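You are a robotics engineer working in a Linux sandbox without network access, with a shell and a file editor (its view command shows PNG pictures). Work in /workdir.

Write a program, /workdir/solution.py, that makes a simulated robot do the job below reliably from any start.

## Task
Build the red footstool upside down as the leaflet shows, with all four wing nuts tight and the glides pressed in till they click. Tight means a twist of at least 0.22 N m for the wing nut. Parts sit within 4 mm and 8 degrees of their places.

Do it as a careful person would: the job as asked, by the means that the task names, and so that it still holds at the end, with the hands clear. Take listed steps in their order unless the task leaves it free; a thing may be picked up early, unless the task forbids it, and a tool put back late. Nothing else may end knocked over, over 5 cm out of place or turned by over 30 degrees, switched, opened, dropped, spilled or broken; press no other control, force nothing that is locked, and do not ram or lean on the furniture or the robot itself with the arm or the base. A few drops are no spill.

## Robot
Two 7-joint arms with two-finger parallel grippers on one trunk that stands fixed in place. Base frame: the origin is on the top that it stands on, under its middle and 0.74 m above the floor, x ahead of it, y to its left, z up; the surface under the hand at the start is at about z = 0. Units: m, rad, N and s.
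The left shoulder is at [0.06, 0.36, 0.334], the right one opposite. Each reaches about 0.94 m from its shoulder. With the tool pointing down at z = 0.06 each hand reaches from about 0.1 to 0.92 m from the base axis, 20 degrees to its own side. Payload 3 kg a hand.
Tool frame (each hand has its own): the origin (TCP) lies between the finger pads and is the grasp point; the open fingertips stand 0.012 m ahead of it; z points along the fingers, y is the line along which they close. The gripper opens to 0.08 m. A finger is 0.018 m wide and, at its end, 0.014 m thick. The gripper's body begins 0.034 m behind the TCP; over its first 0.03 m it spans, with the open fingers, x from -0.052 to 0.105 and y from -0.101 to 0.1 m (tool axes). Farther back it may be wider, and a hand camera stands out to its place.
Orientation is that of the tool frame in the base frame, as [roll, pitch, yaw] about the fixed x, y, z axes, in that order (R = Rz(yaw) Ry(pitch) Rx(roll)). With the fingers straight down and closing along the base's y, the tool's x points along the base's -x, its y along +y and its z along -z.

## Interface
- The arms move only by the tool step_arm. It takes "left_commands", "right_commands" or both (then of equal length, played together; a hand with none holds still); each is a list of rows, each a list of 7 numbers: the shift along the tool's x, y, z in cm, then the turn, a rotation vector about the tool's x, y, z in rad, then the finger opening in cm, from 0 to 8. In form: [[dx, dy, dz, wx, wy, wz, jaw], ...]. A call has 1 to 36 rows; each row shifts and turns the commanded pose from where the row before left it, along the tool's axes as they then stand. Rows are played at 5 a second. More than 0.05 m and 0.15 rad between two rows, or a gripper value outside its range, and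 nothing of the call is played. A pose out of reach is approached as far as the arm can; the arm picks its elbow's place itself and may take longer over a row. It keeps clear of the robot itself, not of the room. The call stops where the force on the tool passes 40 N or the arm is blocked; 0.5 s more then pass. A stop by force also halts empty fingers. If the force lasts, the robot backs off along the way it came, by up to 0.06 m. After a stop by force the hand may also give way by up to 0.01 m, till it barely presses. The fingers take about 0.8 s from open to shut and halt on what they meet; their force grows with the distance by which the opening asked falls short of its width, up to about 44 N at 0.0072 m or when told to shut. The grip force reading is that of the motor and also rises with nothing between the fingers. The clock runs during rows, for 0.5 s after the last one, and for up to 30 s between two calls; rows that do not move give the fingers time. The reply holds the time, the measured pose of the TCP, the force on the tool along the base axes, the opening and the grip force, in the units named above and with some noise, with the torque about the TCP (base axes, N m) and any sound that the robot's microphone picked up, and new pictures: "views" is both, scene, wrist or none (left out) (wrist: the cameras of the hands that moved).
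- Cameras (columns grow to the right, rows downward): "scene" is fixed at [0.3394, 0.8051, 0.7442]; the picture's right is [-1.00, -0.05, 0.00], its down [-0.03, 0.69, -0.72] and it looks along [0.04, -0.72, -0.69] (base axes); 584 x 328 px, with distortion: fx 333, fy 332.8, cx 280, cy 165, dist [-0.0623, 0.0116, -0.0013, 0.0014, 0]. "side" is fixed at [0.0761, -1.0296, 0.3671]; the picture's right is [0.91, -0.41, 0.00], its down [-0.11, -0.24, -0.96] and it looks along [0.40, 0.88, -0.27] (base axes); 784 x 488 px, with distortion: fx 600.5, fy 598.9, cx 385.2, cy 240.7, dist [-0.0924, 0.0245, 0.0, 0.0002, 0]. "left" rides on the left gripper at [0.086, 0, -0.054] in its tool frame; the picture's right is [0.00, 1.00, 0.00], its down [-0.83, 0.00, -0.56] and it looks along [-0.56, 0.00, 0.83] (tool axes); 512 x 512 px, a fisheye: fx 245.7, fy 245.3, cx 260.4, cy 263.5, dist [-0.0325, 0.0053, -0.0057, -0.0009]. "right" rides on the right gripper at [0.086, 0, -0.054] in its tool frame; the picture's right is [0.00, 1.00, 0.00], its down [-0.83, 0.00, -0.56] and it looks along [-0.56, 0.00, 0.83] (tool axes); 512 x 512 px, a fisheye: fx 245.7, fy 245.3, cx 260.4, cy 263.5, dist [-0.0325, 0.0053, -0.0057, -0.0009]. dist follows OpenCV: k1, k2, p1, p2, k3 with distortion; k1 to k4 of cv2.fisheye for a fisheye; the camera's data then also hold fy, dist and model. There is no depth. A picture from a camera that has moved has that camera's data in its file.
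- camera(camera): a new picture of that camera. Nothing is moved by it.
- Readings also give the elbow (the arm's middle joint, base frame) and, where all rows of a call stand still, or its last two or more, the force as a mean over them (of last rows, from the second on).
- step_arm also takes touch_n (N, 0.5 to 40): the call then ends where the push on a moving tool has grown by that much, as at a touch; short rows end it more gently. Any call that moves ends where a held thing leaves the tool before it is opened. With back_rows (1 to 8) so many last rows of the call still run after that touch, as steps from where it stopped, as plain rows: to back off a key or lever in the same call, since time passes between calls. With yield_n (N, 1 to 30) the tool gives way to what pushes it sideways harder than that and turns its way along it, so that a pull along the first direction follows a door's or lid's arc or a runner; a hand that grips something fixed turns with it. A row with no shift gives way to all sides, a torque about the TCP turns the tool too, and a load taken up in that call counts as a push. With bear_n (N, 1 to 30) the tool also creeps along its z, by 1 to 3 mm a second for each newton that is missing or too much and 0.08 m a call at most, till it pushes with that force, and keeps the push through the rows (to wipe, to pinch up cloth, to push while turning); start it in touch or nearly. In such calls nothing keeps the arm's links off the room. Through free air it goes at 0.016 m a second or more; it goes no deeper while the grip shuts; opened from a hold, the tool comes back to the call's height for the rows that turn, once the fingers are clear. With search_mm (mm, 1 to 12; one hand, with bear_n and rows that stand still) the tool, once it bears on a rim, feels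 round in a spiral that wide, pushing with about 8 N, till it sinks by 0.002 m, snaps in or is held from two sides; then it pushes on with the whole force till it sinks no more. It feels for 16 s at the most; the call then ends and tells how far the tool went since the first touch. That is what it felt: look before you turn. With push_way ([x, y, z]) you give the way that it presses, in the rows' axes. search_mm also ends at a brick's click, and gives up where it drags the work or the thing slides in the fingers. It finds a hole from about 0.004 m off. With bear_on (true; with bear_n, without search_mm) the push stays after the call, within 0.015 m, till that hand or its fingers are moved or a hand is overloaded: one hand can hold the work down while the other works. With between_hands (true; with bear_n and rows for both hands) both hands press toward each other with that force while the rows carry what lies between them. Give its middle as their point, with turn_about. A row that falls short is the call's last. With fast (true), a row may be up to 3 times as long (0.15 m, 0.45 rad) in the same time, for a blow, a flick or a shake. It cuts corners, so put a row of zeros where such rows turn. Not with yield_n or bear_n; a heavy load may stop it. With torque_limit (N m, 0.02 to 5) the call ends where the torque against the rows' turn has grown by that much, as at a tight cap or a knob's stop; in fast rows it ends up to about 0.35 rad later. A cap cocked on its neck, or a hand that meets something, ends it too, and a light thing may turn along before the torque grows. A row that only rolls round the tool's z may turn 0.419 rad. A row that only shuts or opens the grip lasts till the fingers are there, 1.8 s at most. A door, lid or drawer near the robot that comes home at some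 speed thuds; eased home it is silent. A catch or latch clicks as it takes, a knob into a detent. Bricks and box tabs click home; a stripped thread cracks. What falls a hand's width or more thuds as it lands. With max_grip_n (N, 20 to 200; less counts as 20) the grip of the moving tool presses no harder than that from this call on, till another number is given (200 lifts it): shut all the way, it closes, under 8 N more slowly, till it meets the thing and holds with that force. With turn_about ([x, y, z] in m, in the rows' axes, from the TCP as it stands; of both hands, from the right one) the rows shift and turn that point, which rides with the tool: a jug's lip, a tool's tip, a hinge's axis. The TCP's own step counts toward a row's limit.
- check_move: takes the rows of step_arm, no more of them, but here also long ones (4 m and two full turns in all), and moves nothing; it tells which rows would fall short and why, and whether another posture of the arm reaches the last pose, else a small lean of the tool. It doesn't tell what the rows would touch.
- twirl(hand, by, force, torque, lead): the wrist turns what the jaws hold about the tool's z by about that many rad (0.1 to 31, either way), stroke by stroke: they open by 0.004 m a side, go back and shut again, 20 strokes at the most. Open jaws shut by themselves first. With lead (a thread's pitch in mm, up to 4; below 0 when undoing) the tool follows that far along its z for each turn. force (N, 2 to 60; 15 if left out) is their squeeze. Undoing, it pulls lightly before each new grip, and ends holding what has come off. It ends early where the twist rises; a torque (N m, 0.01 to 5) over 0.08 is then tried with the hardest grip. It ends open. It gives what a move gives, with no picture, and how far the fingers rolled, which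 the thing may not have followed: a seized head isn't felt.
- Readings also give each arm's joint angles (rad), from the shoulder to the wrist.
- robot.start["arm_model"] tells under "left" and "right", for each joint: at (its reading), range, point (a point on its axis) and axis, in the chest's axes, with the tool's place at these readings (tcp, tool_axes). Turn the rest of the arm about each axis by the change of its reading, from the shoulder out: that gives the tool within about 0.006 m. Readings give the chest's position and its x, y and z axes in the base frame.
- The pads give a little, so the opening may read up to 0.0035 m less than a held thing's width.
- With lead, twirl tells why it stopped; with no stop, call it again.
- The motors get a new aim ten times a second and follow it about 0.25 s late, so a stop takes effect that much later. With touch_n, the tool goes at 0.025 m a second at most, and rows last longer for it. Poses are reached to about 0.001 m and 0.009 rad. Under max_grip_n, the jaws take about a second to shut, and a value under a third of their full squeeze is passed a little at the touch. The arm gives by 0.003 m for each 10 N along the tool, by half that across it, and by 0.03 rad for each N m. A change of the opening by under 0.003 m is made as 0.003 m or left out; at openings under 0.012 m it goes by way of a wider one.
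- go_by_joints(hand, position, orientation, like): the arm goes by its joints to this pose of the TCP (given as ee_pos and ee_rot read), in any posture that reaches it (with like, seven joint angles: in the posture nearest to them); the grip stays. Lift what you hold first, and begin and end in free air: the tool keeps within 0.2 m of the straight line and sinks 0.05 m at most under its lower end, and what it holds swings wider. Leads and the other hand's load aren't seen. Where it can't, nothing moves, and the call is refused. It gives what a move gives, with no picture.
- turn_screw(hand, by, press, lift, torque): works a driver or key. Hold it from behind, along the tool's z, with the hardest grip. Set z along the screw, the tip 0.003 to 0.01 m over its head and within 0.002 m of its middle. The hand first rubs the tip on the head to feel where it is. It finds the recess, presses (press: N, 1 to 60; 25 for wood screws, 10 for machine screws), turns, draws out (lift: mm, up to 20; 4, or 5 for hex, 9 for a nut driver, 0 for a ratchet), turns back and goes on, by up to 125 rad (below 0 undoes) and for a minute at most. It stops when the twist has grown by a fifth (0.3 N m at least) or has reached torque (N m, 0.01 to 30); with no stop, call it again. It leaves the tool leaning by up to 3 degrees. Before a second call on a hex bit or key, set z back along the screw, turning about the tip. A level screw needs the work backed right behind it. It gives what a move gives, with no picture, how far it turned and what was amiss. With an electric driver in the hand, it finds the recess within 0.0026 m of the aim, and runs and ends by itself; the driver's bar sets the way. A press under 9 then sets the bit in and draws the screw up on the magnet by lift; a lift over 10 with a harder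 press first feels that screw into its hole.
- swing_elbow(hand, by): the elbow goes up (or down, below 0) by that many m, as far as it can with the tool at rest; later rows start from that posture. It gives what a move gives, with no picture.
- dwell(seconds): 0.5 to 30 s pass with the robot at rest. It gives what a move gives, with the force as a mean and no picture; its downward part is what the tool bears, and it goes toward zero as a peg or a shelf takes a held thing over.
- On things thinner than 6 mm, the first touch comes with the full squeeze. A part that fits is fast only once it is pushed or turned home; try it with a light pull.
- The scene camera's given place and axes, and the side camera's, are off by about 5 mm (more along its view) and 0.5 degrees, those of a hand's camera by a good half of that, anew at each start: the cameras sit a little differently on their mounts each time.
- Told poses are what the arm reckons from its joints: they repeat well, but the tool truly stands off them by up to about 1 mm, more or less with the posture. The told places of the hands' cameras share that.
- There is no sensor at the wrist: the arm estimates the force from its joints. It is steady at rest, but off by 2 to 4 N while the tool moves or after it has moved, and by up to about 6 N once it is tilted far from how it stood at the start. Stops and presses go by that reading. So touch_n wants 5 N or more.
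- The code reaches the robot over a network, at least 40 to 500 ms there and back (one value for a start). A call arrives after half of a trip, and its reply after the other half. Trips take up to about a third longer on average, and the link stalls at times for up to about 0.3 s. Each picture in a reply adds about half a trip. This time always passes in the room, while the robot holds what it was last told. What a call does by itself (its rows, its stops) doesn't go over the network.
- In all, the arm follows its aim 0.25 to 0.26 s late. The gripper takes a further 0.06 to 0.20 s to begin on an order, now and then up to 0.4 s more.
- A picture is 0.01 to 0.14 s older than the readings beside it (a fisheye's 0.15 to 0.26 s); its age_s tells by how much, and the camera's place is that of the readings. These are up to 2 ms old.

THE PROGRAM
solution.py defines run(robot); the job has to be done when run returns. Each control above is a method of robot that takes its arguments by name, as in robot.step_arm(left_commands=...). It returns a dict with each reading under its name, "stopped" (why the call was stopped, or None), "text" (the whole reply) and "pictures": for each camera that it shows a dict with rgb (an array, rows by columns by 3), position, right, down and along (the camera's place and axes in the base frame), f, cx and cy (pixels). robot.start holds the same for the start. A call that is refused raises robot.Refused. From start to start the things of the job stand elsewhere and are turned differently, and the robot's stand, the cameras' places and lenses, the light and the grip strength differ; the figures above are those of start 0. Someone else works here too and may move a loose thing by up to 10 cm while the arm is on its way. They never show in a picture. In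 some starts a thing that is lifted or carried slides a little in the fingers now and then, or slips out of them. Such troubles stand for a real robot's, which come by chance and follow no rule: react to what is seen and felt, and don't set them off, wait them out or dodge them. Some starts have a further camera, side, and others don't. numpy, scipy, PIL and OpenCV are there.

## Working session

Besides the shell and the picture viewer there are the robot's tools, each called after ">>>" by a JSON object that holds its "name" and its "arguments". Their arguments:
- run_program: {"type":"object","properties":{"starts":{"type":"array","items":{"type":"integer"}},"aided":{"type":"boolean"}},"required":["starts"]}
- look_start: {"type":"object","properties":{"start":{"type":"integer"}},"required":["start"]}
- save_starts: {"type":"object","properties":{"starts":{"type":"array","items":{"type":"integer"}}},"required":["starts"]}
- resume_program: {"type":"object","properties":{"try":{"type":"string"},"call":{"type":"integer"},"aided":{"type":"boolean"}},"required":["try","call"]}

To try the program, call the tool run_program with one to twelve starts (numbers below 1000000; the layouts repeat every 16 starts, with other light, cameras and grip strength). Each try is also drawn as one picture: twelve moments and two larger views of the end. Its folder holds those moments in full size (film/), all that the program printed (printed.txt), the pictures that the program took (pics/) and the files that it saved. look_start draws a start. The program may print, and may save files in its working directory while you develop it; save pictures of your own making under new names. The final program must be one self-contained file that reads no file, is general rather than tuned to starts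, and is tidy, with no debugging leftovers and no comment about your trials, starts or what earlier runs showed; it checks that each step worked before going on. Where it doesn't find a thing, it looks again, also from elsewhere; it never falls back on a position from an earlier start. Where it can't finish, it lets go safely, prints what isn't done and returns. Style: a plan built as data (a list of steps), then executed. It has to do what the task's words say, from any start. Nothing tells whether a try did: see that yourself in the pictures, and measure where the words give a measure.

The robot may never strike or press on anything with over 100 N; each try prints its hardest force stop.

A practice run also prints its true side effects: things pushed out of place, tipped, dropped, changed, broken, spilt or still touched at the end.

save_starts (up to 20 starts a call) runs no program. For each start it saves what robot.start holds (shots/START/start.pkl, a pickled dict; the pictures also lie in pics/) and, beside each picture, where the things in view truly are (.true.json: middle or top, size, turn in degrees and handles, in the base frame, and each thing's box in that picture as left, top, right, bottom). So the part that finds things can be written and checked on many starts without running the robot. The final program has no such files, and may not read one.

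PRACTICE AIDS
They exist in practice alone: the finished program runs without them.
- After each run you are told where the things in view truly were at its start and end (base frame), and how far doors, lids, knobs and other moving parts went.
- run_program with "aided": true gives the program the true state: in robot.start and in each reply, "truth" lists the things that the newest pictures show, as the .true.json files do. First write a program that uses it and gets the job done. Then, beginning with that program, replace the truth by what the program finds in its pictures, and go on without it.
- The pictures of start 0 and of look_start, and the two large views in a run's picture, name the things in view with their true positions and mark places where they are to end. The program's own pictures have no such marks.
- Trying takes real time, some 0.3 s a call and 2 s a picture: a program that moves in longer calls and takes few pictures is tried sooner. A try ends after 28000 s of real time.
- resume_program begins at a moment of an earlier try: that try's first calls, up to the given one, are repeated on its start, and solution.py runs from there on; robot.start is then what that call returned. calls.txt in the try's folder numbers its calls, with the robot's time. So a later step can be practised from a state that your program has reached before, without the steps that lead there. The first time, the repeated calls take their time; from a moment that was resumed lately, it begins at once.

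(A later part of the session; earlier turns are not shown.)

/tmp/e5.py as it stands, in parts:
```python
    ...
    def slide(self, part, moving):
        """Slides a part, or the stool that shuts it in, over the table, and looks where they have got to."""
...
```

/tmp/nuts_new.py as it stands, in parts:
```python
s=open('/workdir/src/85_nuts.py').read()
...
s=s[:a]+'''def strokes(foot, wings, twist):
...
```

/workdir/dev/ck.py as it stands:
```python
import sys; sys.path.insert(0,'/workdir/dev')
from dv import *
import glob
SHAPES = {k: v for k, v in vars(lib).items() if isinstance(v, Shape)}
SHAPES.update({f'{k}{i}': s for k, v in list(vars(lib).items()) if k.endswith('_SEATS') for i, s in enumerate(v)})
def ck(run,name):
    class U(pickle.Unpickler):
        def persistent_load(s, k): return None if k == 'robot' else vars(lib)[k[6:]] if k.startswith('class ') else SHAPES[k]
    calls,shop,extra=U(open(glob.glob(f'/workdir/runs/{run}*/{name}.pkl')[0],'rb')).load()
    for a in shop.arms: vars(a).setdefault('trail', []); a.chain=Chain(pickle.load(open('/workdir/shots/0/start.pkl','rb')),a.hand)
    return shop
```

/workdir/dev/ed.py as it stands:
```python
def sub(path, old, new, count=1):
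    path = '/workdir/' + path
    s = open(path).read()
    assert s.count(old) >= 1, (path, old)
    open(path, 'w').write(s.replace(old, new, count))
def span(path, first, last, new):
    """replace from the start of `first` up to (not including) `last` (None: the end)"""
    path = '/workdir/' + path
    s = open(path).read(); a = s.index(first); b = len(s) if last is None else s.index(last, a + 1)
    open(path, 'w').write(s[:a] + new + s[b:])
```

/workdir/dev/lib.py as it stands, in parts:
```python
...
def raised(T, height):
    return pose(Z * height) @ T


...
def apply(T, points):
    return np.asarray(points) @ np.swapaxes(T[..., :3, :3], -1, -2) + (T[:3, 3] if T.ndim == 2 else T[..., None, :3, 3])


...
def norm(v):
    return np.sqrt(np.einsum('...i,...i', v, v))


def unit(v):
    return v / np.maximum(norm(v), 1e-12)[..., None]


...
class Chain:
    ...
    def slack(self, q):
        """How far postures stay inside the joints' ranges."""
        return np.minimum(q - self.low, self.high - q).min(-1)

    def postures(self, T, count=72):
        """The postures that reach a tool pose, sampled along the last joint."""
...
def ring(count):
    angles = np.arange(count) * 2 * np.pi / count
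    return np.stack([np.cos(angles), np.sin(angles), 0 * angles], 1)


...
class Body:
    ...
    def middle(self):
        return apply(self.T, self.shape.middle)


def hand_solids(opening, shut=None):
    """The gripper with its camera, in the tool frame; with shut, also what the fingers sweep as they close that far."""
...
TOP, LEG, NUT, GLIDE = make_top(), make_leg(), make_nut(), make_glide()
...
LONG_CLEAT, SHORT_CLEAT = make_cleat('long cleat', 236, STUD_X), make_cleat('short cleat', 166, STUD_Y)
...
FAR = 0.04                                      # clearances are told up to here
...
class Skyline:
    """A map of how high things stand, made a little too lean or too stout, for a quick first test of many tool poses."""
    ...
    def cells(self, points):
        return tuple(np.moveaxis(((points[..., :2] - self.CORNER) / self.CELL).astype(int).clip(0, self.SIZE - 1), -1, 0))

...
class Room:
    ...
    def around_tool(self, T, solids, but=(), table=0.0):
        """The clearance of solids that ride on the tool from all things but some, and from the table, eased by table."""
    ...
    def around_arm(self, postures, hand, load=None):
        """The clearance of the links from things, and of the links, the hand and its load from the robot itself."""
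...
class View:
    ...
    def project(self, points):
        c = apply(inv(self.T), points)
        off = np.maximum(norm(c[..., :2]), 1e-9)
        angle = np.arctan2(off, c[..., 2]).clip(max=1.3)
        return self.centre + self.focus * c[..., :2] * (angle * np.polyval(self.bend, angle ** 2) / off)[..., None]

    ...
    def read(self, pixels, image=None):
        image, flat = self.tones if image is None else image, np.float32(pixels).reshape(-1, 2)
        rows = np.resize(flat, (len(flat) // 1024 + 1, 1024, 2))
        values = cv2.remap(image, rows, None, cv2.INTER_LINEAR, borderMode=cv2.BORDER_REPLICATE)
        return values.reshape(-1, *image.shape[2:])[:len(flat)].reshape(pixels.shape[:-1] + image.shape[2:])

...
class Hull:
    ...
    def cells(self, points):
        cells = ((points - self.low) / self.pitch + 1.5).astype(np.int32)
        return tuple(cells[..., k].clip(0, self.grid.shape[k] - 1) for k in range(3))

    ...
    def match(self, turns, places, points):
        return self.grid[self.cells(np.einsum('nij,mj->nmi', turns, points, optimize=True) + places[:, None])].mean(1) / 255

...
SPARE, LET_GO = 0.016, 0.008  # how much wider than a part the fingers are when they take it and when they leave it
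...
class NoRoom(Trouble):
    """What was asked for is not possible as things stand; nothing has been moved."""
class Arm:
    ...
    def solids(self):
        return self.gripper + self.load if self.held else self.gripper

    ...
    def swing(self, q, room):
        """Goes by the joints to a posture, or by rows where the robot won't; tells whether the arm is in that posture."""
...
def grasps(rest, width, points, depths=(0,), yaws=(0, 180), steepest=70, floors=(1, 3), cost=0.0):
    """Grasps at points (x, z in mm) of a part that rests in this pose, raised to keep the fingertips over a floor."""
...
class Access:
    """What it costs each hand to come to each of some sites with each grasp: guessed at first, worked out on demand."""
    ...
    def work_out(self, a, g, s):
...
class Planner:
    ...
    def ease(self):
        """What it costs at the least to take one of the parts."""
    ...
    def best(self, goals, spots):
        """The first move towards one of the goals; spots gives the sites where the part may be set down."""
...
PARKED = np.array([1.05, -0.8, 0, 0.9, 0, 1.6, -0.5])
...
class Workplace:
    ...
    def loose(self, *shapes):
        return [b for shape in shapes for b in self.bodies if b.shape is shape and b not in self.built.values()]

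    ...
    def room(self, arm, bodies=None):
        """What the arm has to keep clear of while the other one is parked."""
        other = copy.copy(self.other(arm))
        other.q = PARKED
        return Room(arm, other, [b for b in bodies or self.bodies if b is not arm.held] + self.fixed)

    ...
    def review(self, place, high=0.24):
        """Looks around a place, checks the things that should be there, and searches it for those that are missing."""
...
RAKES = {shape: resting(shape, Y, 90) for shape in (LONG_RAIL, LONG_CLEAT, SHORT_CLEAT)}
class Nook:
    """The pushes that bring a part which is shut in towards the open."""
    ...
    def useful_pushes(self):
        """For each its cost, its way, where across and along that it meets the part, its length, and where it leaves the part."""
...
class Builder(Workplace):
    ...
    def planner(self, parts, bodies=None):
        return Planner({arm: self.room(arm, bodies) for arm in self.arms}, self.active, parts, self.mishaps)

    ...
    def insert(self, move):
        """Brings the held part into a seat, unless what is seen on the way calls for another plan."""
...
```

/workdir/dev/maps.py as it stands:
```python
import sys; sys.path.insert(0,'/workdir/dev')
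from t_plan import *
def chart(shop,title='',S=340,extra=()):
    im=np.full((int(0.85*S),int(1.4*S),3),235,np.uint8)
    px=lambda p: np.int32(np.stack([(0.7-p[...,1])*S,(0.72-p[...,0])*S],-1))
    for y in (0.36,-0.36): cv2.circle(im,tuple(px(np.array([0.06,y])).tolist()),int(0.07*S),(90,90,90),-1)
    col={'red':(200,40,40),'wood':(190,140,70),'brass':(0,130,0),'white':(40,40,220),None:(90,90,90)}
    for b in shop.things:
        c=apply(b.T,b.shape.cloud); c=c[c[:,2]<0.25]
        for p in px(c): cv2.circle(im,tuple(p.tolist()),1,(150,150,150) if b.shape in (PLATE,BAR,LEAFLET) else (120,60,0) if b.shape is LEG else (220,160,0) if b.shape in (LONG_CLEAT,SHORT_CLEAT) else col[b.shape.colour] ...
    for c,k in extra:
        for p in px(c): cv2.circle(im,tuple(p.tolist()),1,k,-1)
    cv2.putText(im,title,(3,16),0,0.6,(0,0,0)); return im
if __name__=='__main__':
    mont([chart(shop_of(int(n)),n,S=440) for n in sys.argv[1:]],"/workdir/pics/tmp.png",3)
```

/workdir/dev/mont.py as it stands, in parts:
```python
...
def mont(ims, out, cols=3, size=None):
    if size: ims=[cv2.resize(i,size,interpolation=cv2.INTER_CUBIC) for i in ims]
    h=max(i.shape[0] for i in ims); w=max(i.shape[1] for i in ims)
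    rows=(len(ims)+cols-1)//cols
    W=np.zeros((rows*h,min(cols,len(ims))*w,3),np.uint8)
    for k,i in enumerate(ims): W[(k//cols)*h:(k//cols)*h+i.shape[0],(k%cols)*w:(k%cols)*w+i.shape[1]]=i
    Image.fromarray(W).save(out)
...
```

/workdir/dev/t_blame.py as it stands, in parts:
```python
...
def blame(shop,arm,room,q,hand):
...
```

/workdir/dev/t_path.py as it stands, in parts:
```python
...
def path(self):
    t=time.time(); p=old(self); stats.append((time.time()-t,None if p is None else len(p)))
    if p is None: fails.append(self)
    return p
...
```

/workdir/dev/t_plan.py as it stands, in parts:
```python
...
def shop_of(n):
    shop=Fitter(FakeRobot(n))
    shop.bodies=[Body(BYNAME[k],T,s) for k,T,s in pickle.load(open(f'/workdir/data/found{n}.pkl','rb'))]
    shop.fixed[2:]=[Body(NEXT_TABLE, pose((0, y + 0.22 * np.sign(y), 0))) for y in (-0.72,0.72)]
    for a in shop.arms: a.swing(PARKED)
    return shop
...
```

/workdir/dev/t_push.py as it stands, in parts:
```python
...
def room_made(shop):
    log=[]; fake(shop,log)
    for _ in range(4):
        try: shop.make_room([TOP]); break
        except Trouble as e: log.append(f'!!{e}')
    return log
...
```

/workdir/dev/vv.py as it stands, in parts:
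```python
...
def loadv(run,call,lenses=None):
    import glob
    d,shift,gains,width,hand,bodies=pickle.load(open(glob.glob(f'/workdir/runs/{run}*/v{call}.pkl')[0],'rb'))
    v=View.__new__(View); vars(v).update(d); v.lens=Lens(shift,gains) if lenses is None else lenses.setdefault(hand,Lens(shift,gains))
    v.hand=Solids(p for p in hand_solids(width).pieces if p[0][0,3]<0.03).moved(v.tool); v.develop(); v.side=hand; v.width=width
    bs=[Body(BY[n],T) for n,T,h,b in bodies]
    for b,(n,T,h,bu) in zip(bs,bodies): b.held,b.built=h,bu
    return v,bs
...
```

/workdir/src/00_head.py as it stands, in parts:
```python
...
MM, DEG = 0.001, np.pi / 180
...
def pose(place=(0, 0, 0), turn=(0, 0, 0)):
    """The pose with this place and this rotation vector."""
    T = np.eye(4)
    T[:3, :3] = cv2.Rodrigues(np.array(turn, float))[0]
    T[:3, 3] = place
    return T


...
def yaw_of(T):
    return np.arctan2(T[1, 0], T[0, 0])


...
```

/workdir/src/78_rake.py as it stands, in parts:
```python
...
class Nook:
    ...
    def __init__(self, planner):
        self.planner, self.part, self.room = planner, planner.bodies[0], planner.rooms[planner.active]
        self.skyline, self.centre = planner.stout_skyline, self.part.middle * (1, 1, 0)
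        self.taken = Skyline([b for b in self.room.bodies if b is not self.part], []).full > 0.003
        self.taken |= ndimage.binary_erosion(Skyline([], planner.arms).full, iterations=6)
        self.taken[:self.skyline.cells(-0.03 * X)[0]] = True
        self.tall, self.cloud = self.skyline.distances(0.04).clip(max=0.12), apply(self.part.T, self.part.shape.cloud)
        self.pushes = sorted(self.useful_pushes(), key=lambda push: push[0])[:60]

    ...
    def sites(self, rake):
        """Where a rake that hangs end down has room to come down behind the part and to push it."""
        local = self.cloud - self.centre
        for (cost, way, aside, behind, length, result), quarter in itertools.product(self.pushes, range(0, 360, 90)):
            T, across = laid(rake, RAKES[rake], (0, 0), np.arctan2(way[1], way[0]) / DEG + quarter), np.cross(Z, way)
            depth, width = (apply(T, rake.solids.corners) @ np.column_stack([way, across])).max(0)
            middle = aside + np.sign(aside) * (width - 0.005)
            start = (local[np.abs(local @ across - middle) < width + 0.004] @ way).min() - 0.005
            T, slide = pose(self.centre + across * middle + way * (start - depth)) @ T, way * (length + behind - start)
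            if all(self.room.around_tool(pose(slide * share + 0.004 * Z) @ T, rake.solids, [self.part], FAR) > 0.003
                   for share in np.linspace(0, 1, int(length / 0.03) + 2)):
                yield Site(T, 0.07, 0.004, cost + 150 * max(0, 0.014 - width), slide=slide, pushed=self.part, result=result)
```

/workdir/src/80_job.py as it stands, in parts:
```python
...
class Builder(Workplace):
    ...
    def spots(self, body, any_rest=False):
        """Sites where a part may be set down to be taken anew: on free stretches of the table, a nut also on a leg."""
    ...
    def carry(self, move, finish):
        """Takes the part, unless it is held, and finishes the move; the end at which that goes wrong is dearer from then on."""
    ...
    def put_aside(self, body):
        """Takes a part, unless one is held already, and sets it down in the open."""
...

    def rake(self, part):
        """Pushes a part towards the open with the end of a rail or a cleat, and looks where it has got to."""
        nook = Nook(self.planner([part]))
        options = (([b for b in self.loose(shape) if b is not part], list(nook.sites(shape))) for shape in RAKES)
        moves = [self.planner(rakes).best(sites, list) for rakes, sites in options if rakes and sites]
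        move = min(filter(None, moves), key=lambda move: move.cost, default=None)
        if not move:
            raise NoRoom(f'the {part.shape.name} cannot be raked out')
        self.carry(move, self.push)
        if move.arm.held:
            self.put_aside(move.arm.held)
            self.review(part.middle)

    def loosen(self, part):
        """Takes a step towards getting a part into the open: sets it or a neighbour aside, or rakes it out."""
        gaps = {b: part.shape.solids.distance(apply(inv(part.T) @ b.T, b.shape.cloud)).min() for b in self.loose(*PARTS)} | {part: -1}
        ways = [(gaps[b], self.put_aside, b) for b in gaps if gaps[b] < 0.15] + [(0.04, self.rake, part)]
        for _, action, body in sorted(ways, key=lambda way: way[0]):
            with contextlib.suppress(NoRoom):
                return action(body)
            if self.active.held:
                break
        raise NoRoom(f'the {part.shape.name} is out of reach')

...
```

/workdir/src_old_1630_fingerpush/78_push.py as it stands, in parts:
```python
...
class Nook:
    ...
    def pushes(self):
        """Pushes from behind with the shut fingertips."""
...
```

View /workdir/pics/tmp.png

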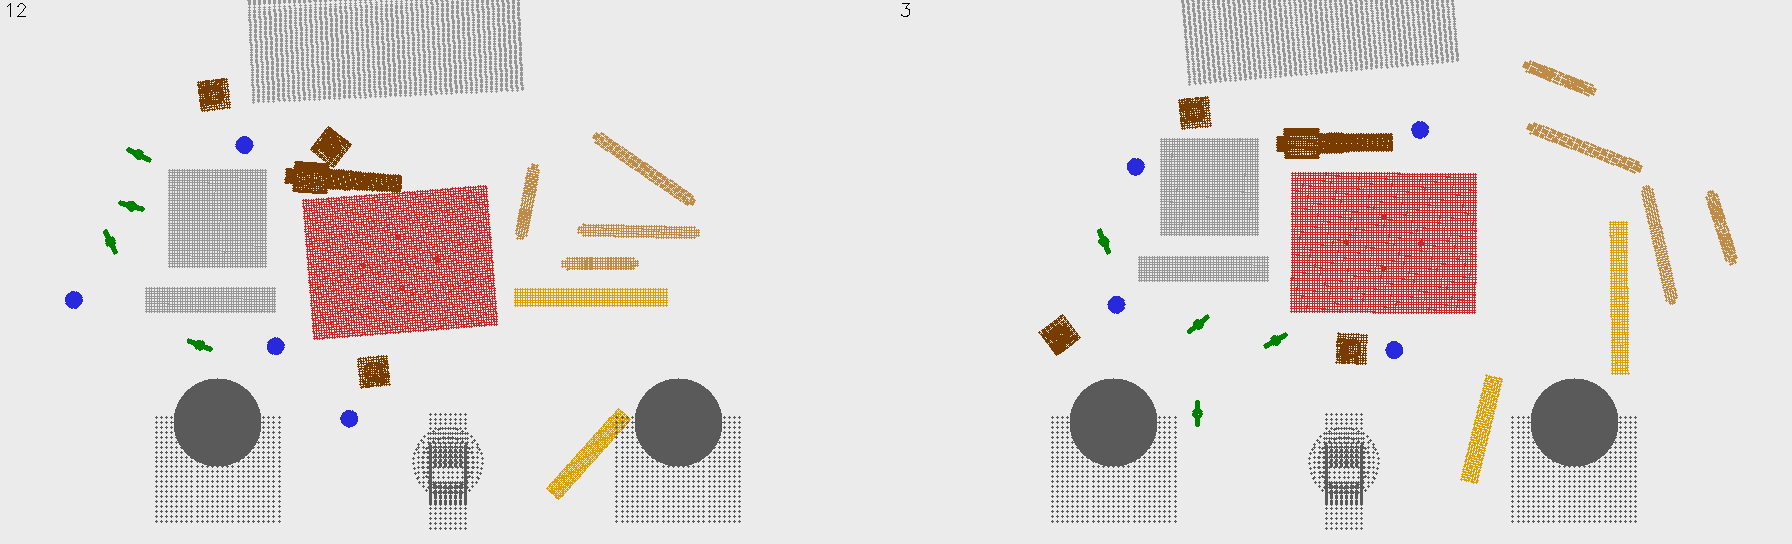

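```bash
cd /workdir/dev; export OMP_NUM_THREADS=1; cat t_rake.py | head -30; cat > /tmp/r.py <<'EOF'
import sys; sys.path.insert(0,'/workdir/dev')
from t_push import *
shop=shop_of(12)
nut=min(shop.loose(NUT),key=lambda b:norm(b.middle[:2]-(0.18,0.39)))
print(nut.middle, shop.planner([nut]).ease())
t=time.time(); nook=Nook(shop.planner([nut])); print(time.time()-t, len(nook.pushes), len(list(nook.useful_pushes())))
for p in nook.pushes[:60]: print(f'{p[0]:.1f} way {np.degrees(np.arctan2(p[1][1],p[1][0])):.0f} len {p[4]}',end=' | ')
for shape in RAKES:
    sites=list(nook.sites(shape)); print('\n',shape.name,len(sites))
    if not sites: continue
    pl=shop.planner(shop.loose(shape)); acc=Access(pl,sites,LET_GO)
    print('finite guess',np.isfinite(acc.cost).sum(), 'sites', [(round(np.degrees(np.arctan2(s.slide[1],s.slide[0]))), round(1000*norm(s.slide)), round(1000*norm(apply(s.T,shape.cloud)[:,:2]-(0.06,0.36)).min())) for i,s in enumerate(sites) if np.isfinite(acc.cost[...,i]).any()])
EOF
python3 /tmp/r.py
```

```text
from t_blame import *
for k in map(int,sys.argv[1:]):
    c=CASES[k]
    shop,body,stays=case(*c); far=[b for b in shop.bodies if b.shape not in PARTS or b is body or norm(b.middle-body.middle)>0.13 or b.shape in RAKES]; shop.bodies=far
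    t=time.time(); nook=Nook(shop.planner([body])); print(c[0],body.shape.name,len(nook.pushes),'now %.1f'%nook.hardship(np.eye(4)),'clash',nook.clash(np.eye(4),X),f'{time.time()-t:.0f}s')
    print('   ',[(round(float(p[0]),1),round(np.degrees(np.arctan2(p[1][1],p[1][0]))),round(p[2]*1000),p[4]) for p in nook.pushes[:12]])
    for shape in RAKES:
        rakes=[b for b in shop.loose(shape) if b is not body]
        if not rakes: continue
        t=time.time(); sites=list(nook.sites(shape)); pl=shop.planner(rakes); 
        print('  ',shape.name,len(sites),f'{time.time()-t:.0f}s', sorted({(round(np.degrees(np.arctan2(s.slide[1],s.slide[0])))) for s in sites}))
        if not sites: continue
        last=Access(pl,sites,LET_GO); res=collections.Counter(); t=time.time()
        tot=last.cost+pl.costs[:,None]; idx=np.argwhere(np.isfinite(tot)); idx=idx[np.random.default_rng(0).permutation(len(idx))[:250]]
        for a,g,s in idx:
            n=last.work_out(a,g,s); arm=shop.arms[a]
            if n==1: r='shaft'
            elif np.isfinite(last.cost[a,g,s]): r='ok'
            elif last.stops[a,g,s].posture is not None and pl.rooms[arm].posture(raised(sites[s].T,0.004)@pl.grasps[g].T,last.stops[a,g,s].high,hand_solids(pl.grasps[g].width+LET_GO),arm.q)[0]<9: r='slide'
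            else:
                T=raised(sites[s].T,0.004)@pl.grasps[g].T; qs=arm.chain.postures(T,48); qs=qs[arm.chain.slack(qs)>0.06]; hand=hand_solids(pl.grasps[g].width+LET_GO); room=pl.rooms[arm]
                if not len(qs): r='noIK'
                else:
                    rr=room.around_arm(qs,hand); r='up' if rr.max()>0.002 else blame(shop,arm,room,qs[rr.argmax()],hand)[0]
            res[arm.hand[0]+' '+r]+=1
        print('      finite',np.isfinite(tot).sum(),dict(res.most_common(14)),f'{time.time()-t:.0f}s')
[0.181 0.388 0.011] inf
1.2652714252471924 34 34
6.4 way 69 len 0.14 | 7.0 way 84 len 0.14 | 7.9 way 84 len 0.1 | 8.1 way 99 len 0.14 | 9.3 way 84 len 0.07 | 9.4 way 99 len 0.1 | 9.6 way 69 len 0.1 | 9.9 way 114 len 0.14 | 10.7 way 99 len 0.07 | 11.2 way 84 len 0.045 | 11.4 way 114 len 0.1 | 12.5 way 69 len 0.025 | 12.6 way 129 len 0.14 | 14.3 way 99 len 0.045 | 18.8 way 54 len 0.07 | 18.9 way 9 len 0.045 | 18.9 way 24 len 0.045 | 19.0 way 39 len 0.045 | 19.3 way 69 len 0.07 | 19.3 way 54 len 0.045 | 19.3 way -21 len 0.045 | 19.4 way 9 len 0.025 | 19.4 way 24 len 0.025 | 19.5 way 39 len 0.025 | 19.5 way -6 len 0.025 | 19.6 way -21 len 0.025 | 19.6 way 69 len 0.045 | 19.6 way -36 len 0.045 | 19.7 way 54 len 0.025 | 19.8 way -51 len 0.07 | 19.8 way -36 len 0.025 | 20.0 way -51 len 0.045 | 20.3 way -66 len 0.1 | 20.5 way -66 len 0.07 | 
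 long rail 128
finite guess 2268 sites [(69, 145, 95), (69, 145, 95), (84, 145, 109), (84, 145, 93), (84, 145, 109), (84, 145, 93), (84, 105, 109), (84, 105, 93), (84, 105, 109), (84, 105, 93), (99, 150, 116), (99, 150, 101), (99, 150, 116), (99, 150, 101), (84, 75, 109), (84, 75, 93), (84, 75, 109), (84, 75, 93), (99, 110, 116), (99, 110, 101), (99, 110, 116), (99, 110, 101), (69, 105, 95), (69, 105, 95), (114, 152, 121), (114, 152, 107), (114, 152, 121), (114, 152, 107), (99, 80, 116), (99, 80, 101), (99, 80, 116), (99, 80, 101), (84, 50, 109), (84, 50, 93), (84, 50, 109), (84, 50, 93), (114, 112, 121), (114, 112, 107), (114, 112, 121), (114, 112, 107), (69, 30, 95), (69, 30, 95), (129, 147, 124), (129, 150, 112), (129, 147, 124), (99, 55, 116), (99, 55, 101), (99, 55, 116), (99, 55, 101), (9, 55, 91), (9, 55, 91), (69, 75, 95), (69, 75, 95), (9, 35, 91), (9, 35, 91), (-51, 77, 103), (-51, 77, 103), (-51, 52, 103), (-51, 52, 103), (-51, 55, 90), (-66, 112, 114), (-66, 112, 114), (-66, 82, 114), (-66, 82, 98), (-66, 82, 114), (-66, 82, 98)]

 long cleat 134
finite guess 4578 sites [(69, 145, 97), (69, 145, 97), (69, 145, 99), (84, 145, 105), (84, 145, 105), (84, 145, 111), (84, 105, 105), (84, 105, 105), (84, 105, 111), (99, 150, 112), (99, 150, 112), (99, 150, 118), (84, 75, 105), (84, 75, 105), (84, 75, 111), (99, 110, 112), (99, 110, 112), (99, 110, 118), (69, 105, 97), (69, 105, 97), (69, 105, 99), (114, 152, 118), (114, 152, 118), (114, 150, 123), (99, 80, 112), (99, 80, 112), (99, 80, 118), (84, 50, 105), (84, 50, 105), (84, 50, 111), (114, 112, 118), (114, 112, 118), (114, 110, 123), (69, 30, 97), (69, 30, 97), (69, 30, 99), (129, 150, 122), (129, 150, 122), (129, 146, 125), (99, 55, 112), (99, 55, 112), (99, 55, 118), (9, 55, 96), (69, 75, 97), (69, 75, 97), (69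, 75, 99), (9, 35, 96), (-6, 30, 98), (69, 50, 97), (69, 50, 97), (69, 50, 99), (-51, 76, 107), (-51, 55, 103), (-51, 51, 107), (-51, 55, 103), (-66, 112, 110), (-66, 110, 116), (-66, 112, 110), (-66, 82, 110), (-66, 80, 116), (-66, 82, 110)]

 short cleat 134
finite guess 3250 sites [(69, 145, 99), (84, 145, 105), (84, 145, 105), (84, 145, 111), (84, 105, 105), (84, 105, 105), (84, 105, 111), (99, 150, 112), (99, 150, 112), (99, 150, 118), (84, 75, 105), (84, 75, 105), (84, 75, 111), (99, 110, 112), (99, 110, 112), (99, 110, 118), (69, 105, 99), (114, 152, 118), (114, 152, 118), (114, 150, 123), (99, 80, 112), (99, 80, 112), (99, 80, 118), (84, 50, 105), (84, 50, 105), (84, 50, 111), (114, 112, 118), (114, 112, 118), (114, 110, 123), (69, 30, 99), (129, 150, 122), (129, 150, 122), (129, 146, 125), (99, 55, 112), (99, 55, 112), (99, 55, 118), (9, 55, 96), (69, 75, 99), (9, 35, 96), (-6, 30, 98), (69, 50, 99), (-51, 76, 107), (-51, 55, 103), (-51, 51, 107), (-51, 55, 103), (-66, 112, 110), (-66, 110, 116), (-66, 112, 110), (-66, 82, 110), (-66, 80, 116), (-66, 82, 110)]
```

```bash
cd /workdir/dev; export OMP_NUM_THREADS=1; cat t_blame.py | head -30; cat > /tmp/r.py <<'EOF'
import sys; sys.path.insert(0,'/workdir/dev')
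from t_push import *
from t_blame import blame
import collections
shop=shop_of(12)
nut=min(shop.loose(NUT),key=lambda b:norm(b.middle[:2]-(0.18,0.39)))
nook=Nook(shop.planner([nut]))
for shape in RAKES:
    sites=[s for s in nook.sites(shape) if norm(apply(s.T,shape.cloud)[:,:2]-(0.06,0.36)).min()>0.103]
    pl=shop.planner(shop.loose(shape)); last=Access(pl,sites,LET_GO); res=collections.Counter(); t=time.time()
    tot=last.cost+pl.costs[:,None]; idx=np.argwhere(np.isfinite(tot)); n0=len(idx); idx=idx[np.random.default_rng(0).permutation(len(idx))[:500]]; oks=[]
    for a,g,s in idx:
        n=last.work_out(a,g,s); arm=shop.arms[a]
        if n==1: r='shaft'
        elif np.isfinite(last.cost[a,g,s]):
            r='ok'; G=pl.grasps[g].T; oks.append((round(float(last.cost[a,g,s]),1),arm.hand[0],round(np.degrees(np.arctan2(sites[s].slide[1],sites[s].slide[0]))),round(1000*norm(sites[s].slide)),(G[:3,3]*1000).round().tolist(),round(np.degrees(np.arctan2(G[2,0],-G[2,2]))),float(pl.first.cost[a,g].min())))
        elif last.stops[a,g,s].posture is not None: r='slide'
        else:
            T=raised(sites[s].T,0.004)@pl.grasps[g].T; qs=arm.chain.postures(T,48); qs=qs[arm.chain.slack(qs)>0.06]; hand=hand_solids(pl.grasps[g].width+LET_GO); room=pl.rooms[arm]
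            if not len(qs): r='noIK'
            else:
                rr=room.around_arm(qs,hand); r='up' if rr.max()>0.002 else blame(shop,arm,room,qs[rr.argmax()],hand)[0]
        res[arm.hand[0]+' '+r]+=1
    print(shape.name,len(sites),'finite',n0,dict(res.most_common(14)),f'{time.time()-t:.0f}s'); print('   ',sorted(oks)[:8])
EOF
python3 /tmp/r.py
```

```text
import sys; sys.path.insert(0,'/workdir/dev')
from t_why import *
import collections
def blame(shop,arm,room,q,hand):
    F=arm.chain.frames(q); b=arm.chain.balls(F); c={}
    mv=BALL_LINK>1
    d=room.tree.query(b[mv])[0]-BALL_RADIUS[mv]; c['thing-l%d'%BALL_LINK[mv][d.argmin()]]=d.min()
    d=b[mv,2]-BALL_RADIUS[mv]; c['table-l%d'%BALL_LINK[mv][d.argmin()]]=d.min()
    fixed=np.concatenate([room.balls,b[BALL_LINK<2]]); radii=np.concatenate([room.radii,BALL_RADIUS[BALL_LINK<2]])
    names=['ownbase']*6+['otherbase']*6+['o%d'%l for l in BALL_LINK]+['ohand']*6+['own']*7
    d=norm(b[BALL_LINK>3,None]-fixed)-BALL_RADIUS[BALL_LINK>3,None]-radii-OWN_MARGIN; c['l%d-%s'%(BALL_LINK[BALL_LINK>3][d.min(1).argmin()],names[d.min(0).argmin()])]=d.min()
    d=hand.distance(apply(inv(F[7]),fixed))-radii-OWN_MARGIN; c['hand-'+names[d.argmin()]]=d.min()
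    k=min(c,key=c.get); return k,c[k]
def tell(shop,Ts,ws,bodies):
  for arm in shop.arms:
    room=shop.room(arm,bodies); res=collections.defaultdict(list)
    for T,w in zip(Ts,ws):
        hand=hand_solids(w); qs=arm.chain.postures(T,48); qs=qs[arm.chain.slack(qs)>0.06]
        if not len(qs): res['noIK'].append(0); continue
        r=room.around_arm(qs,hand); k,v=blame(shop,arm,room,qs[r.argmax()],hand); res[k].append(round(v*1000))
    print('  ',arm.hand,{k:(len(v),max(v)) for k,v in res.items()})
if __name__=='__main__':
  for c in CASES[6],CASES[1]:
    shop,body,stays=case(*c); ch=shop.slides(body,[body],stays); print(c[0],body.shape.name,len(ch))
    seen={}
    for x in ch: seen[x.poses[0].tobytes()]=x
    ch=list(seen.values()); room=shop.room(shop.arms[0],stays)
    ok=[x for x in ch if room.around_tool(x.poses[0],hand_solids(x.opening),[body])>0.003]
    ok2=[x for x in ok if room.shaft(x.poses[0],0.115,hand_solids(x.opening),[])<9]
    print(len(ch),len(ok),len(ok2))
long rail 36 finite 1545 {'l ok': 228, 'l slide': 131, 'r slide': 86, 'l noIK': 44, 'l l4-own': 6, 'l shaft': 4, 'r noIK': 1} 13s
    [(10.9, 'l', 84, 145, [-70.0, -9.0, 24.0], -20, inf), (10.9, 'l', 84, 145, [0.0, 9.0, 24.0], -20, inf), (11.0, 'l', 84, 145, [-70.0, -6.0, 24.0], -10, inf), (11.0, 'l', 84, 145, [-70.0, 6.0, 24.0], -10, inf), (11.1, 'l', 84, 145, [-70.0, -10.0, 24.0], -30, inf), (11.1, 'l', 84, 145, [0.0, -10.0, 24.0], -30, inf), (11.1, 'l', 84, 145, [0.0, 10.0, 24.0], -30, inf), (11.1, 'l', 99, 150, [0.0, -9.0, 24.0], -20, inf)]
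long cleat 56 finite 4130 {'l ok': 245, 'l slide': 139, 'r slide': 76, 'l noIK': 39, 'r noIK': 1} 18s
    [(10.9, 'l', 84, 145, [-98.0, 6.0, 6.0], -30, inf), (10.9, 'l', 84, 145, [-97.0, -6.0, 6.0], -43, inf), (10.9, 'l', 99, 150, [-98.0, -6.0, 6.0], -30, inf), (11.0, 'l', 84, 145, [-95.0, 0.0, 16.0], -30, inf), (11.0, 'l', 84, 145, [0.0, 0.0, 16.0], -10, inf), (11.0, 'l', 84, 145, [0.0, 0.0, 17.0], -20, inf), (11.0, 'l', 84, 145, [20.0, 0.0, 17.0], -20, inf), (11.1, 'l', 84, 145, [-98.0, -5.0, 6.0], -33, inf)]
short cleat 56 finite 3185 {'l ok': 242, 'l slide': 140, 'r slide': 72, 'l noIK': 34, 'l l4-own': 7, 'r noIK': 5} 14s
    [(10.9, 'l', 84, 145, [12.0, 0.0, 17.0], -20, inf), (11.0, 'l', 84, 145, [0.0, 0.0, 15.0], -20, inf), (11.0, 'l', 99, 150, [-67.0, 6.0, 6.0], -20, inf), (11.2, 'l', 84, 145, [-66.0, -6.0, 6.0], -10, inf), (11.2, 'l', 84, 145, [0.0, 0.0, 16.0], -30, inf), (11.2, 'l', 84, 145, [20.0, 0.0, 16.0], -30, inf), (11.2, 'l', 99, 150, [-68.0, -6.0, 6.0], -30, inf), (11.3, 'l', 84, 145, [-65.0, 0.0, 15.0], 0, 0.6565367579460144)]
```

```bash
cd /workdir; cat > /tmp/e.py <<'EOF'
from ed import *
J='src/80_job.py'
span(J, "    def rake(self, part):", "    def loosen(self, part):", '''    def rake(self, part):
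        """Pushes a part towards the open with the end of a rail or a cleat, or brings that to where a hand can take it for this."""
        nook = Nook(self.planner([part]))
        options = [([b for b in self.loose(shape) if b is not part], list(nook.sites(shape))) for shape in RAKES]
        options = [(self.planner(rakes), sites, self.spots(rakes[0])) for rakes, sites in options if rakes and sites]
        move = min(filter(None, (planner.best(sites, list) for planner, sites, _ in options)), key=lambda move: move.cost, default=None) \\
            or next(filter(None, (planner.best(sites, spots.copy) for planner, sites, spots in options[::-1])), None)
        if not move:
            raise NoRoom(f'the {part.shape.name} cannot be raked out')
        self.carry(move, self.push if move.goal.site.pushed else self.set_down)
        if move.arm.held:
            self.put_aside(move.arm.held)
            self.review(part.middle)

''')
K='src/78_rake.py'
sub(K, """        self.taken |= ndimage.binary_erosion(Skyline([], planner.arms).full, iterations=6)
""", """        self.bases = Skyline([], planner.arms).full > 0
        self.taken |= ndimage.binary_erosion(self.bases, iterations=6)
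""")
sub(K, """            if all(self.room.around_tool(pose(slide * share + 0.004 * Z) @ T, rake.solids, [self.part], FAR) > 0.003
                   for share in np.linspace(0, 1, int(length / 0.03) + 2)):
""", """            poses = [pose(slide * share + 0.004 * Z) @ T for share in np.linspace(0, 1, int(length / 0.03) + 2)]
            if not self.bases[self.skyline.cells(apply(np.array(poses), rake.solids.corners))].any() \\
                    and all(self.room.around_tool(P, rake.solids, [self.part], FAR) > 0.003 for P in poses):
""")
EOF
cd dev; PYTHONPATH=. python3 /tmp/e.py; cd ..; ./build.sh dev/tail.py; cd dev; export OMP_NUM_THREADS=1; grep -n "def apply" -A8 ../src/00_head.py; cat > /tmp/r.py <<'EOF'
import sys; sys.path.insert(0,'/workdir/dev')
from t_push import *
from ck import ck
from maps import chart
shop=ck('037_start67','s1_1')
for a in shop.arms: a.swing(PARKED)
c=shop.loose(SHORT_CLEAT)[0]; print(c.T[:3,3], yaw_of(c.T)/DEG, len(shop.mishaps))
im=chart(shop,'67',S=800); mont([im],'/workdir/pics/tmp.png',1)
t=time.time(); log=room_made(shop); print(f'{time.time()-t:.0f}s','\n    '.join(log),flush=True)
EOF
(timeout 560 python3 t_push.py 12 > /tmp/a.txt 2>&1 & timeout 560 python3 /tmp/r.py > /tmp/b.txt 2>&1; wait; cat /tmp/a.txt /tmp/b.txt)
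```

```text
47:def apply(T, points):
48-    return np.asarray(points) @ np.swapaxes(T[..., :3, :3], -1, -2) + (T[:3, 3] if T.ndim == 2 else T[..., None, :3, 3])
49-
50-
51-def rotvec(R):
52-    return Rotation.from_matrix(R[..., :3, :3]).as_rotvec()
53-
54-
55-def norm(v):
12 130s loosen leg [0.44 0.16]
    aside leg [0.49 0.18] l0.4 x0 z152 p-0 SPOT tilt0 z0 -> [0.56 0.54] t1
    loosen leg [0.44 0.16]
    !!the right arm finds no free path
    loosen leg [0.44 0.16]
    rake short cleat [ 0.01 -0.22] r13.4 x-65 z16 p-30 d4 SPOT tilt90 z83 -> [0.42 0.25] by [50. -4.] result [0.49 0.24] turn 22 t29
    loosen wing nut [0.18 0.39]
    aside short cleat [ 0.48 -0.52] r15.7 x0 z13 p-0 SPOT tilt0 z0 -> [ 0.6 -0.4] t76
    loosen wing nut [0.18 0.39]
    rake short cleat [ 0.6 -0.4] l13.3 x-65 z16 p30 d4 SPOT tilt90 z83 -> [0.17 0.35] by [ 15. 144.] result [0.2  0.53] turn 0 t92
    loosen glide [0.18 0.27]
    rake long rail [ 0.46 -0.31] r14.5 x0 z30 p-20 d4 SPOT tilt90 z94 -> [0.16 0.29] by [ -1. -30.] result [0.18 0.24] turn 0 t114
    loosen glide [0.18 0.24]
    aside glide [0.18 0.24] r1.3 x0 z24 p-0 SPOT tilt0 z0 -> [ 0.54 -0.26] t124
[ 0.057 -0.192 -0.   ] -26.440506712545655 3
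60s loosen short cleat [ 0.06 -0.19]
    aside long cleat [ 0.26 -0.43] r17.6 x0 z16 p30 SPOT tilt0 z0 -> [ 0.52 -0.49] t34
    loosen short cleat [ 0.06 -0.19]
    rake long cleat [ 0.52 -0.49] r12.0 x-26 z16 p40 d4 SPOT tilt90 z118 -> [ 0.07 -0.23] by [33. 67.] result [ 0.08 -0.14] turn 30 t54
```

```bash
cd /workdir; cat src/00_head.py | sed -n 1,85p; grep -n "def likeness" -B22 -A14 src/40_view.py; grep -n "def balance" -A16 src/*.py; grep -h -E "glide.*(UNSURE|not to be seen)|pale" runs/03[5-7]*/log.txt | head
```

```text
"""Builds the red footstool upside down, as its leaflet shows."""
import contextlib
import copy
import itertools
import re
from dataclasses import dataclass, field
from typing import NamedTuple

import cv2
import numpy as np
from scipy import ndimage
from scipy.spatial import cKDTree
from scipy.spatial.transform import Rotation

cv2.setNumThreads(1)
X, Y, Z = np.eye(3)
MM, DEG = 0.001, np.pi / 180
HANDS = ('left', 'right')


# ---------------------------------------------------------------- poses (4 x 4 matrices)

def pose(place=(0, 0, 0), turn=(0, 0, 0)):
    """The pose with this place and this rotation vector."""
    T = np.eye(4)
    T[:3, :3] = cv2.Rodrigues(np.array(turn, float))[0]
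    T[:3, 3] = place
    return T


def turned(axis, angle):
    return pose(turn=axis * angle)


def raised(T, height):
    return pose(Z * height) @ T


def inv(T):
    out = np.zeros_like(T)
    out[..., :3, :3] = np.swapaxes(T[..., :3, :3], -1, -2)
    out[..., :3, 3] = -np.einsum('...ji,...j->...i', T[..., :3, :3], T[..., :3, 3])
    out[..., 3, 3] = 1
    return out


def apply(T, points):
    return np.asarray(points) @ np.swapaxes(T[..., :3, :3], -1, -2) + (T[:3, 3] if T.ndim == 2 else T[..., None, :3, 3])


def rotvec(R):
    return Rotation.from_matrix(R[..., :3, :3]).as_rotvec()


def norm(v):
    return np.sqrt(np.einsum('...i,...i', v, v))


def unit(v):
    return v / np.maximum(norm(v), 1e-12)[..., None]


def gap(A, B):
    """Distance and angle between two poses."""
    return norm(A[:3, 3] - B[:3, 3]), norm(rotvec(inv(A) @ B))


def between(A, B, share):
    """The pose at this share of the straight way from A to B."""
    T = A @ pose(turn=rotvec(inv(A) @ B) * share)
    T[:3, 3] = A[:3, 3] + share * (B[:3, 3] - A[:3, 3])
    return T


def yaw_of(T):
    return np.arctan2(T[1, 0], T[0, 0])


def wrap(angle, period=2 * np.pi):
    return (angle + period / 2) % period - period / 2


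def hand_down(place, yaw=0.0, pitch=0.0):
    """A tool pose with the fingers down; pitch lifts the camera, and at yaw 0 the camera is on the robot's side."""
    return pose(place, Z * yaw) @ turned(Y, np.pi) @ turned(Y, pitch)
1-
2-
3-# ---------------------------------------------------------------- pictures
4-
5-TONES = np.array([(1 / 3, 1 / 3, 1 / 3), (1, 0, -1), (1, -1, 0)], np.float32)  # brightness, warmth, redness
6-RIM = 250  # px; the fisheye's picture ends here
7-
8-
9-def ramp(value, low, high):
10-    return ((value - low) / (high - low)).clip(0, 1)
11-
12-
13:def likeness(colour, tones):
14-    """How far tones, with the table's brightness as 1, look like a colour."""
15-    light, warm, red = np.moveaxis(tones, -1, 0)
16-    warm, red = warm / (light + 0.1), red / (light + 0.1)
17-    if colour == 'wood':
18-        return ramp(warm, 0.12, 0.26) * ramp(red - 0.7 * warm, 0.04, -0.02)
19-    if colour == 'brass':
20-        return ramp(warm, 0.15, 0.35) * ramp(red - 0.41 * warm, 0.04, 0.0)
21-    if colour == 'red':
22-        return ramp(red, 0.15, 0.35) * ramp(red - 0.7 * warm, -0.02, 0.03)
23-    if colour == 'white':
24-        return ramp(light, 1.0, 1.3) * ramp(np.abs(warm), 0.3, 0.18)
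25-    if colour == 'pale':
26-        return ramp(np.abs(warm), 0.4, 0.25)
27-    return ramp(np.abs(warm) + np.abs(red), 0.16, 0.08) * ramp(light, 0.3, 0.5)  # grey
src/40_view.py:271:def balance(views):
src/40_view.py-272-    """Takes the colour cast out of one camera's views: the table is grey."""
src/40_view.py-273-    table = np.stack(np.meshgrid(np.arange(0.08, 0.56, 0.02), np.arange(-0.44, 0.45, 0.02), [0]), -1).reshape(-1, 3)
src/40_view.py-274-    colours = np.concatenate([v.read(v.project(table[v.shows(table)]), v.rgb) for v in views]) + 1.0
src/40_view.py-275-    casts = np.log(colours / colours.mean(1, keepdims=True))
src/40_view.py-276-    usual = norm(casts - np.median(casts, 0)) < 0.08
src/40_view.py-277-    views[0].lens.gains = np.float32(np.exp(-np.median(casts[usual], 0)))
src/40_view.py-278-    for view in views:
src/40_view.py-279-        view.develop()
!! TROUBLE the glide is not to be seen in its place < carry_out action set_in insert see_seated
```

```bash
cd /workdir; grep -l "glide is not to be seen" runs/03[5-7]*/log.txt; f=$(grep -l "glide is not to be seen" runs/03[5-7]*/log.txt | head -1); grep -n -B8 -A6 "glide is not to be seen" $f | cut -c1-170; cat dev/vv.py | head -20
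```

```text
runs/037_start95/log.txt
1542-  refit leg score 0.74 at [ 364.48 -222.91   54.04] yaw 90.3 tilt 0.3 moved [ 0.47 -0.18 -0.47] [-0.16 -0.28 -0.  ]
1543-#1036 t2370.0 r step_ar right=1 touch=15.801681110209142 p [ 365.1 -220.   256.6] F [-0.8  3.5 -0.7] M [-0.43 -0.22  0.01] w22.3 g29.3  
1544-#1037 t2372.1 r step_ar right=7 touch=8 p [ 365.4 -220.2  245.8] F [-1.3  3.1 -0.6] M [-0.29 -0.4   0.  ] w22.3 g29.9  
1545-#1038 t2373.2 r step_ar right=1 p [ 365.4 -220.2  245.8] F [-1.2  3.3 -0.6] M [-0.28 -0.4  -0.01] w31.3 g0.0  
1546-#1039 t2374.3 r step_ar right=2 p [ 365.5 -220.3  276.6] F [-1.   3.5 -3.6] M [-0.47 -0.03 -0.07] w31.3 g0.1  
1547-#1040 t2375.3 r step_ar right=2 views=wrist p [ 365.4 -220.5  276.5] F [-1.1  3.5 -3.5] M [-0.46 -0.04 -0.07] w31.3 g0.1  
1548-  top True at [ 288.34 -116.24    0.  ] moved [0. 0. 0.] 0.0
1549-  refit leg score 0.75 at [ 364.67 -222.57   54.17] yaw 90.3 tilt 0.1 moved [ 0.57 -0.26  0.13] [ 0.04  0.15 -0.  ]
1550:!! TROUBLE the glide is not to be seen in its place < carry_out action set_in insert see_seated
1551--- review [ 365.4 -220.5  276.5]
1552-#1041 t2378.1 r go_by_j  p [ 386.1 -202.   292. ] F [-2.5  3.1 -1.1] M [-0.44 -0.19 -0.15] w31.3 g0.1  
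1553-#1042 t2380.3 r go_by_j  p [ 485.1 -151.4  320.1] F [-1.3  1.  -0.9] M [-0.35 -0.21  0.01] w31.3 g0.0  
1554-#1043 t2381.3 r step_ar right=2 views=wrist p [ 485.1 -151.4  320.1] F [-1.3  1.1 -0.9] M [-0.36 -0.21  0.01] w31.3 g0.1  
1555-#1044 t2383.3 r go_by_j  p [ 485.1 -289.3  320.2] F [ 0.3  1.3 -0.1] M [-0.17  0.03 -0.06] w31.3 g0.0  
1556-#1045 t2384.4 r step_ar right=2 views=wrist p [ 485.1 -289.2  320. ] F [0.3 1.2 0.1] M [-0.15  0.03 -0.11] w31.3 g0.1  
import sys; sys.path.insert(0,'/workdir/dev')
from dv import *
BY={s.name:s for s in vars(lib).values() if isinstance(s,Shape)}
def loadv(run,call,lenses=None):
    import glob
    d,shift,gains,width,hand,bodies=pickle.load(open(glob.glob(f'/workdir/runs/{run}*/v{call}.pkl')[0],'rb'))
    v=View.__new__(View); vars(v).update(d); v.lens=Lens(shift,gains) if lenses is None else lenses.setdefault(hand,Lens(shift,gains))
    v.hand=Solids(p for p in hand_solids(width).pieces if p[0][0,3]<0.03).moved(v.tool); v.develop(); v.side=hand; v.width=width
    bs=[Body(BY[n],T) for n,T,h,b in bodies]
    for b,(n,T,h,bu) in zip(bs,bodies): b.held,b.built=h,bu
    return v,bs
if __name__=='__main__':
    # vv.py run zoom overlay(0/1) calls...   (call or call:x:y:size crop)
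    run,zoom,ov=sys.argv[1],float(sys.argv[2]),int(sys.argv[3]); ims=[]
    for c in sys.argv[4:]:
        c=c.split(':'); v,bs=loadv(run,c[0]); z=zoom if len(c)==1 else zoom*512/int(c[3])
        im=draw(v,bs if ov else [],zoom=z)
        if len(c)>1: x,y,s=(int(float(k)*z) for k in c[1:]); im=im[max(0,y-s//2):y+s//2,max(0,x-s//2):x+s//2]
        cv2.putText(im,c[0],(3,14),0,0.5,(255,255,0)); ims.append(im)
    mont(ims,'/workdir/pics/tmp.png',min(len(ims),3 if len(ims)!=4 else 2))
```

```bash
cd /workdir/dev; export OMP_NUM_THREADS=1; cat > /tmp/g.py <<'EOF'
import sys; sys.path.insert(0,'/workdir/dev')
from vv import *
import glob,re
for f in sorted(glob.glob('/workdir/runs/03[3-7]*/log.txt')):
    run=f.split('/')[3]; L=open(f).read().split('\n'); out=[]
    for i,l in enumerate(L):
        m=re.match(r'#(\d+) .*views=wrist.* w(3[01]\.\d) g0',l)
        if m and any('refit leg' in x for x in L[i:i+4]):
            try: v,bs=loadv(run,m.group(1))
            except Exception as e: continue
            gs=[b for b in bs if b.shape is GLIDE and b.T[2,3]>0.2]
            if not gs: continue
            g=min(gs,key=lambda b:norm(b.middle-v.tool[:3,3]))
            if norm(g.middle-v.tool[:3,3])>0.07: continue
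            t=v.read(v.project(g.middle+ring(8)*0.003+Z*0.005)); w=(t[:,1]/(t[:,0]+.1)).mean()
            leg=min((b for b in bs if b.shape is LEG),key=lambda b:norm(b.T[:2,3]-g.T[:2,3]))
            side=unit((v.tool@pose((0.086,0,-0.054)))[:3,3]*(1,1,0)-leg.T[:3,3]*(1,1,0))
            t2=v.read(v.project(np.array([leg.T[:3,3]+Z*h+side*0.011 for h in (0.16,0.165,0.17)]))); w2=(t2[:,1]/(t2[:,0]+.1)).mean()
            out.append(f'{m.group(1)}:{w:.2f}/{w2:.2f}')
    if out: print(run,' '.join(out))
EOF
python3 /tmp/g.py; python3 vv.py 037_start95 1.2 0 1040
```

```text
034_start32 911:0.02/0.62 932:0.03/0.68 953:0.03/0.74 974:0.05/0.56
034_start34 763:0.05/0.61 784:0.05/0.69 805:0.05/0.74 828:0.05/0.75
034_start36 884:0.04/0.66 907:0.03/0.70 932:0.06/0.72 955:0.08/0.75
034_start37 1002:0.05/0.70 1022:0.08/0.75 1043:0.07/0.74 1065:0.07/0.78
034_start41 884:0.06/0.64 909:0.04/0.75 930:0.08/0.72 950:0.09/0.77
036_start49 775:0.07/0.73 796:0.06/0.68 819:0.08/0.64 846:0.09/0.71
036_start51 939:0.11/0.63 959:0.07/0.74 980:0.07/0.73 1006:0.08/0.67
037_start70 929:0.04/0.71 950:0.06/0.66 991:0.19/0.71 1012:0.06/0.80
037_start72 1011:0.06/0.62 1035:0.05/0.76 1073:0.03/0.66 1098:0.09/0.70
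037_start74 900:0.06/0.59 922:0.04/0.68 943:0.05/0.60 969:0.06/0.75
037_start95 962:0.05/0.71 989:0.05/0.69 1011:0.06/0.74 1040:0.66/0.66
```

View /workdir/pics/tmp.png

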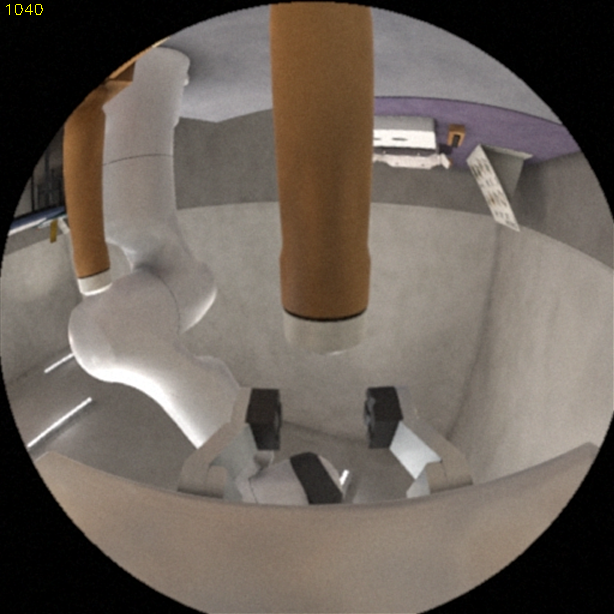

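```bash
cd /workdir; grep -n "^class View" -A32 src/40_view.py
```

```text
37:class View:
38-    """One picture of a hand's camera, with what of the robot stands in the way."""
39-
40-    def __init__(self, picture, lens, tool, opening, balls, load=None):
41-        self.rgb, self.lens, self.tool, self.balls = picture['rgb'], lens, tool, balls
42-        self.told = pose(picture['position'])
43-        left, _, right = np.linalg.svd(np.array([picture['right'], picture['down'], picture['along']]).T)
44-        self.told[:3, :3] = left @ right
45-        self.focus, self.centre = np.array([picture['f'], picture['fy']]), np.array([picture['cx'], picture['cy']])
46-        self.bend = np.append(picture['dist'][::-1], 1)
47-        self.hand = Solids([p for p in hand_solids(opening).pieces if p[0][0, 3] < 0.03] + (load.pieces if load else [])).moved(tool)
48-        self.shift = np.zeros(6)
49-        self.develop()
50-
51-    def develop(self):
52-        tones = (self.rgb * self.lens.gains) @ TONES.T
53-        light, warm, _ = tones[40:330:4, 60:450:4].reshape(-1, 3).T
54-        grey = np.abs(warm) < 0.12 * light
55-        self.tones = tones / max(60, np.percentile(light[grey], 70) if grey.any() else 0)
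56-
57-    @property
58-    def T(self):
59-        shift = self.lens.shift + self.shift
60-        return self.told @ pose(shift[:3], shift[3:])
61-
62-    def project(self, points):
63-        c = apply(inv(self.T), points)
64-        off = np.maximum(norm(c[..., :2]), 1e-9)
65-        angle = np.arctan2(off, c[..., 2]).clip(max=1.3)
66-        return self.centre + self.focus * c[..., :2] * (angle * np.polyval(self.bend, angle ** 2) / off)[..., None]
67-
68-    def rays(self, pixels):
69-        flat = (pixels - self.centre) / self.focus
```

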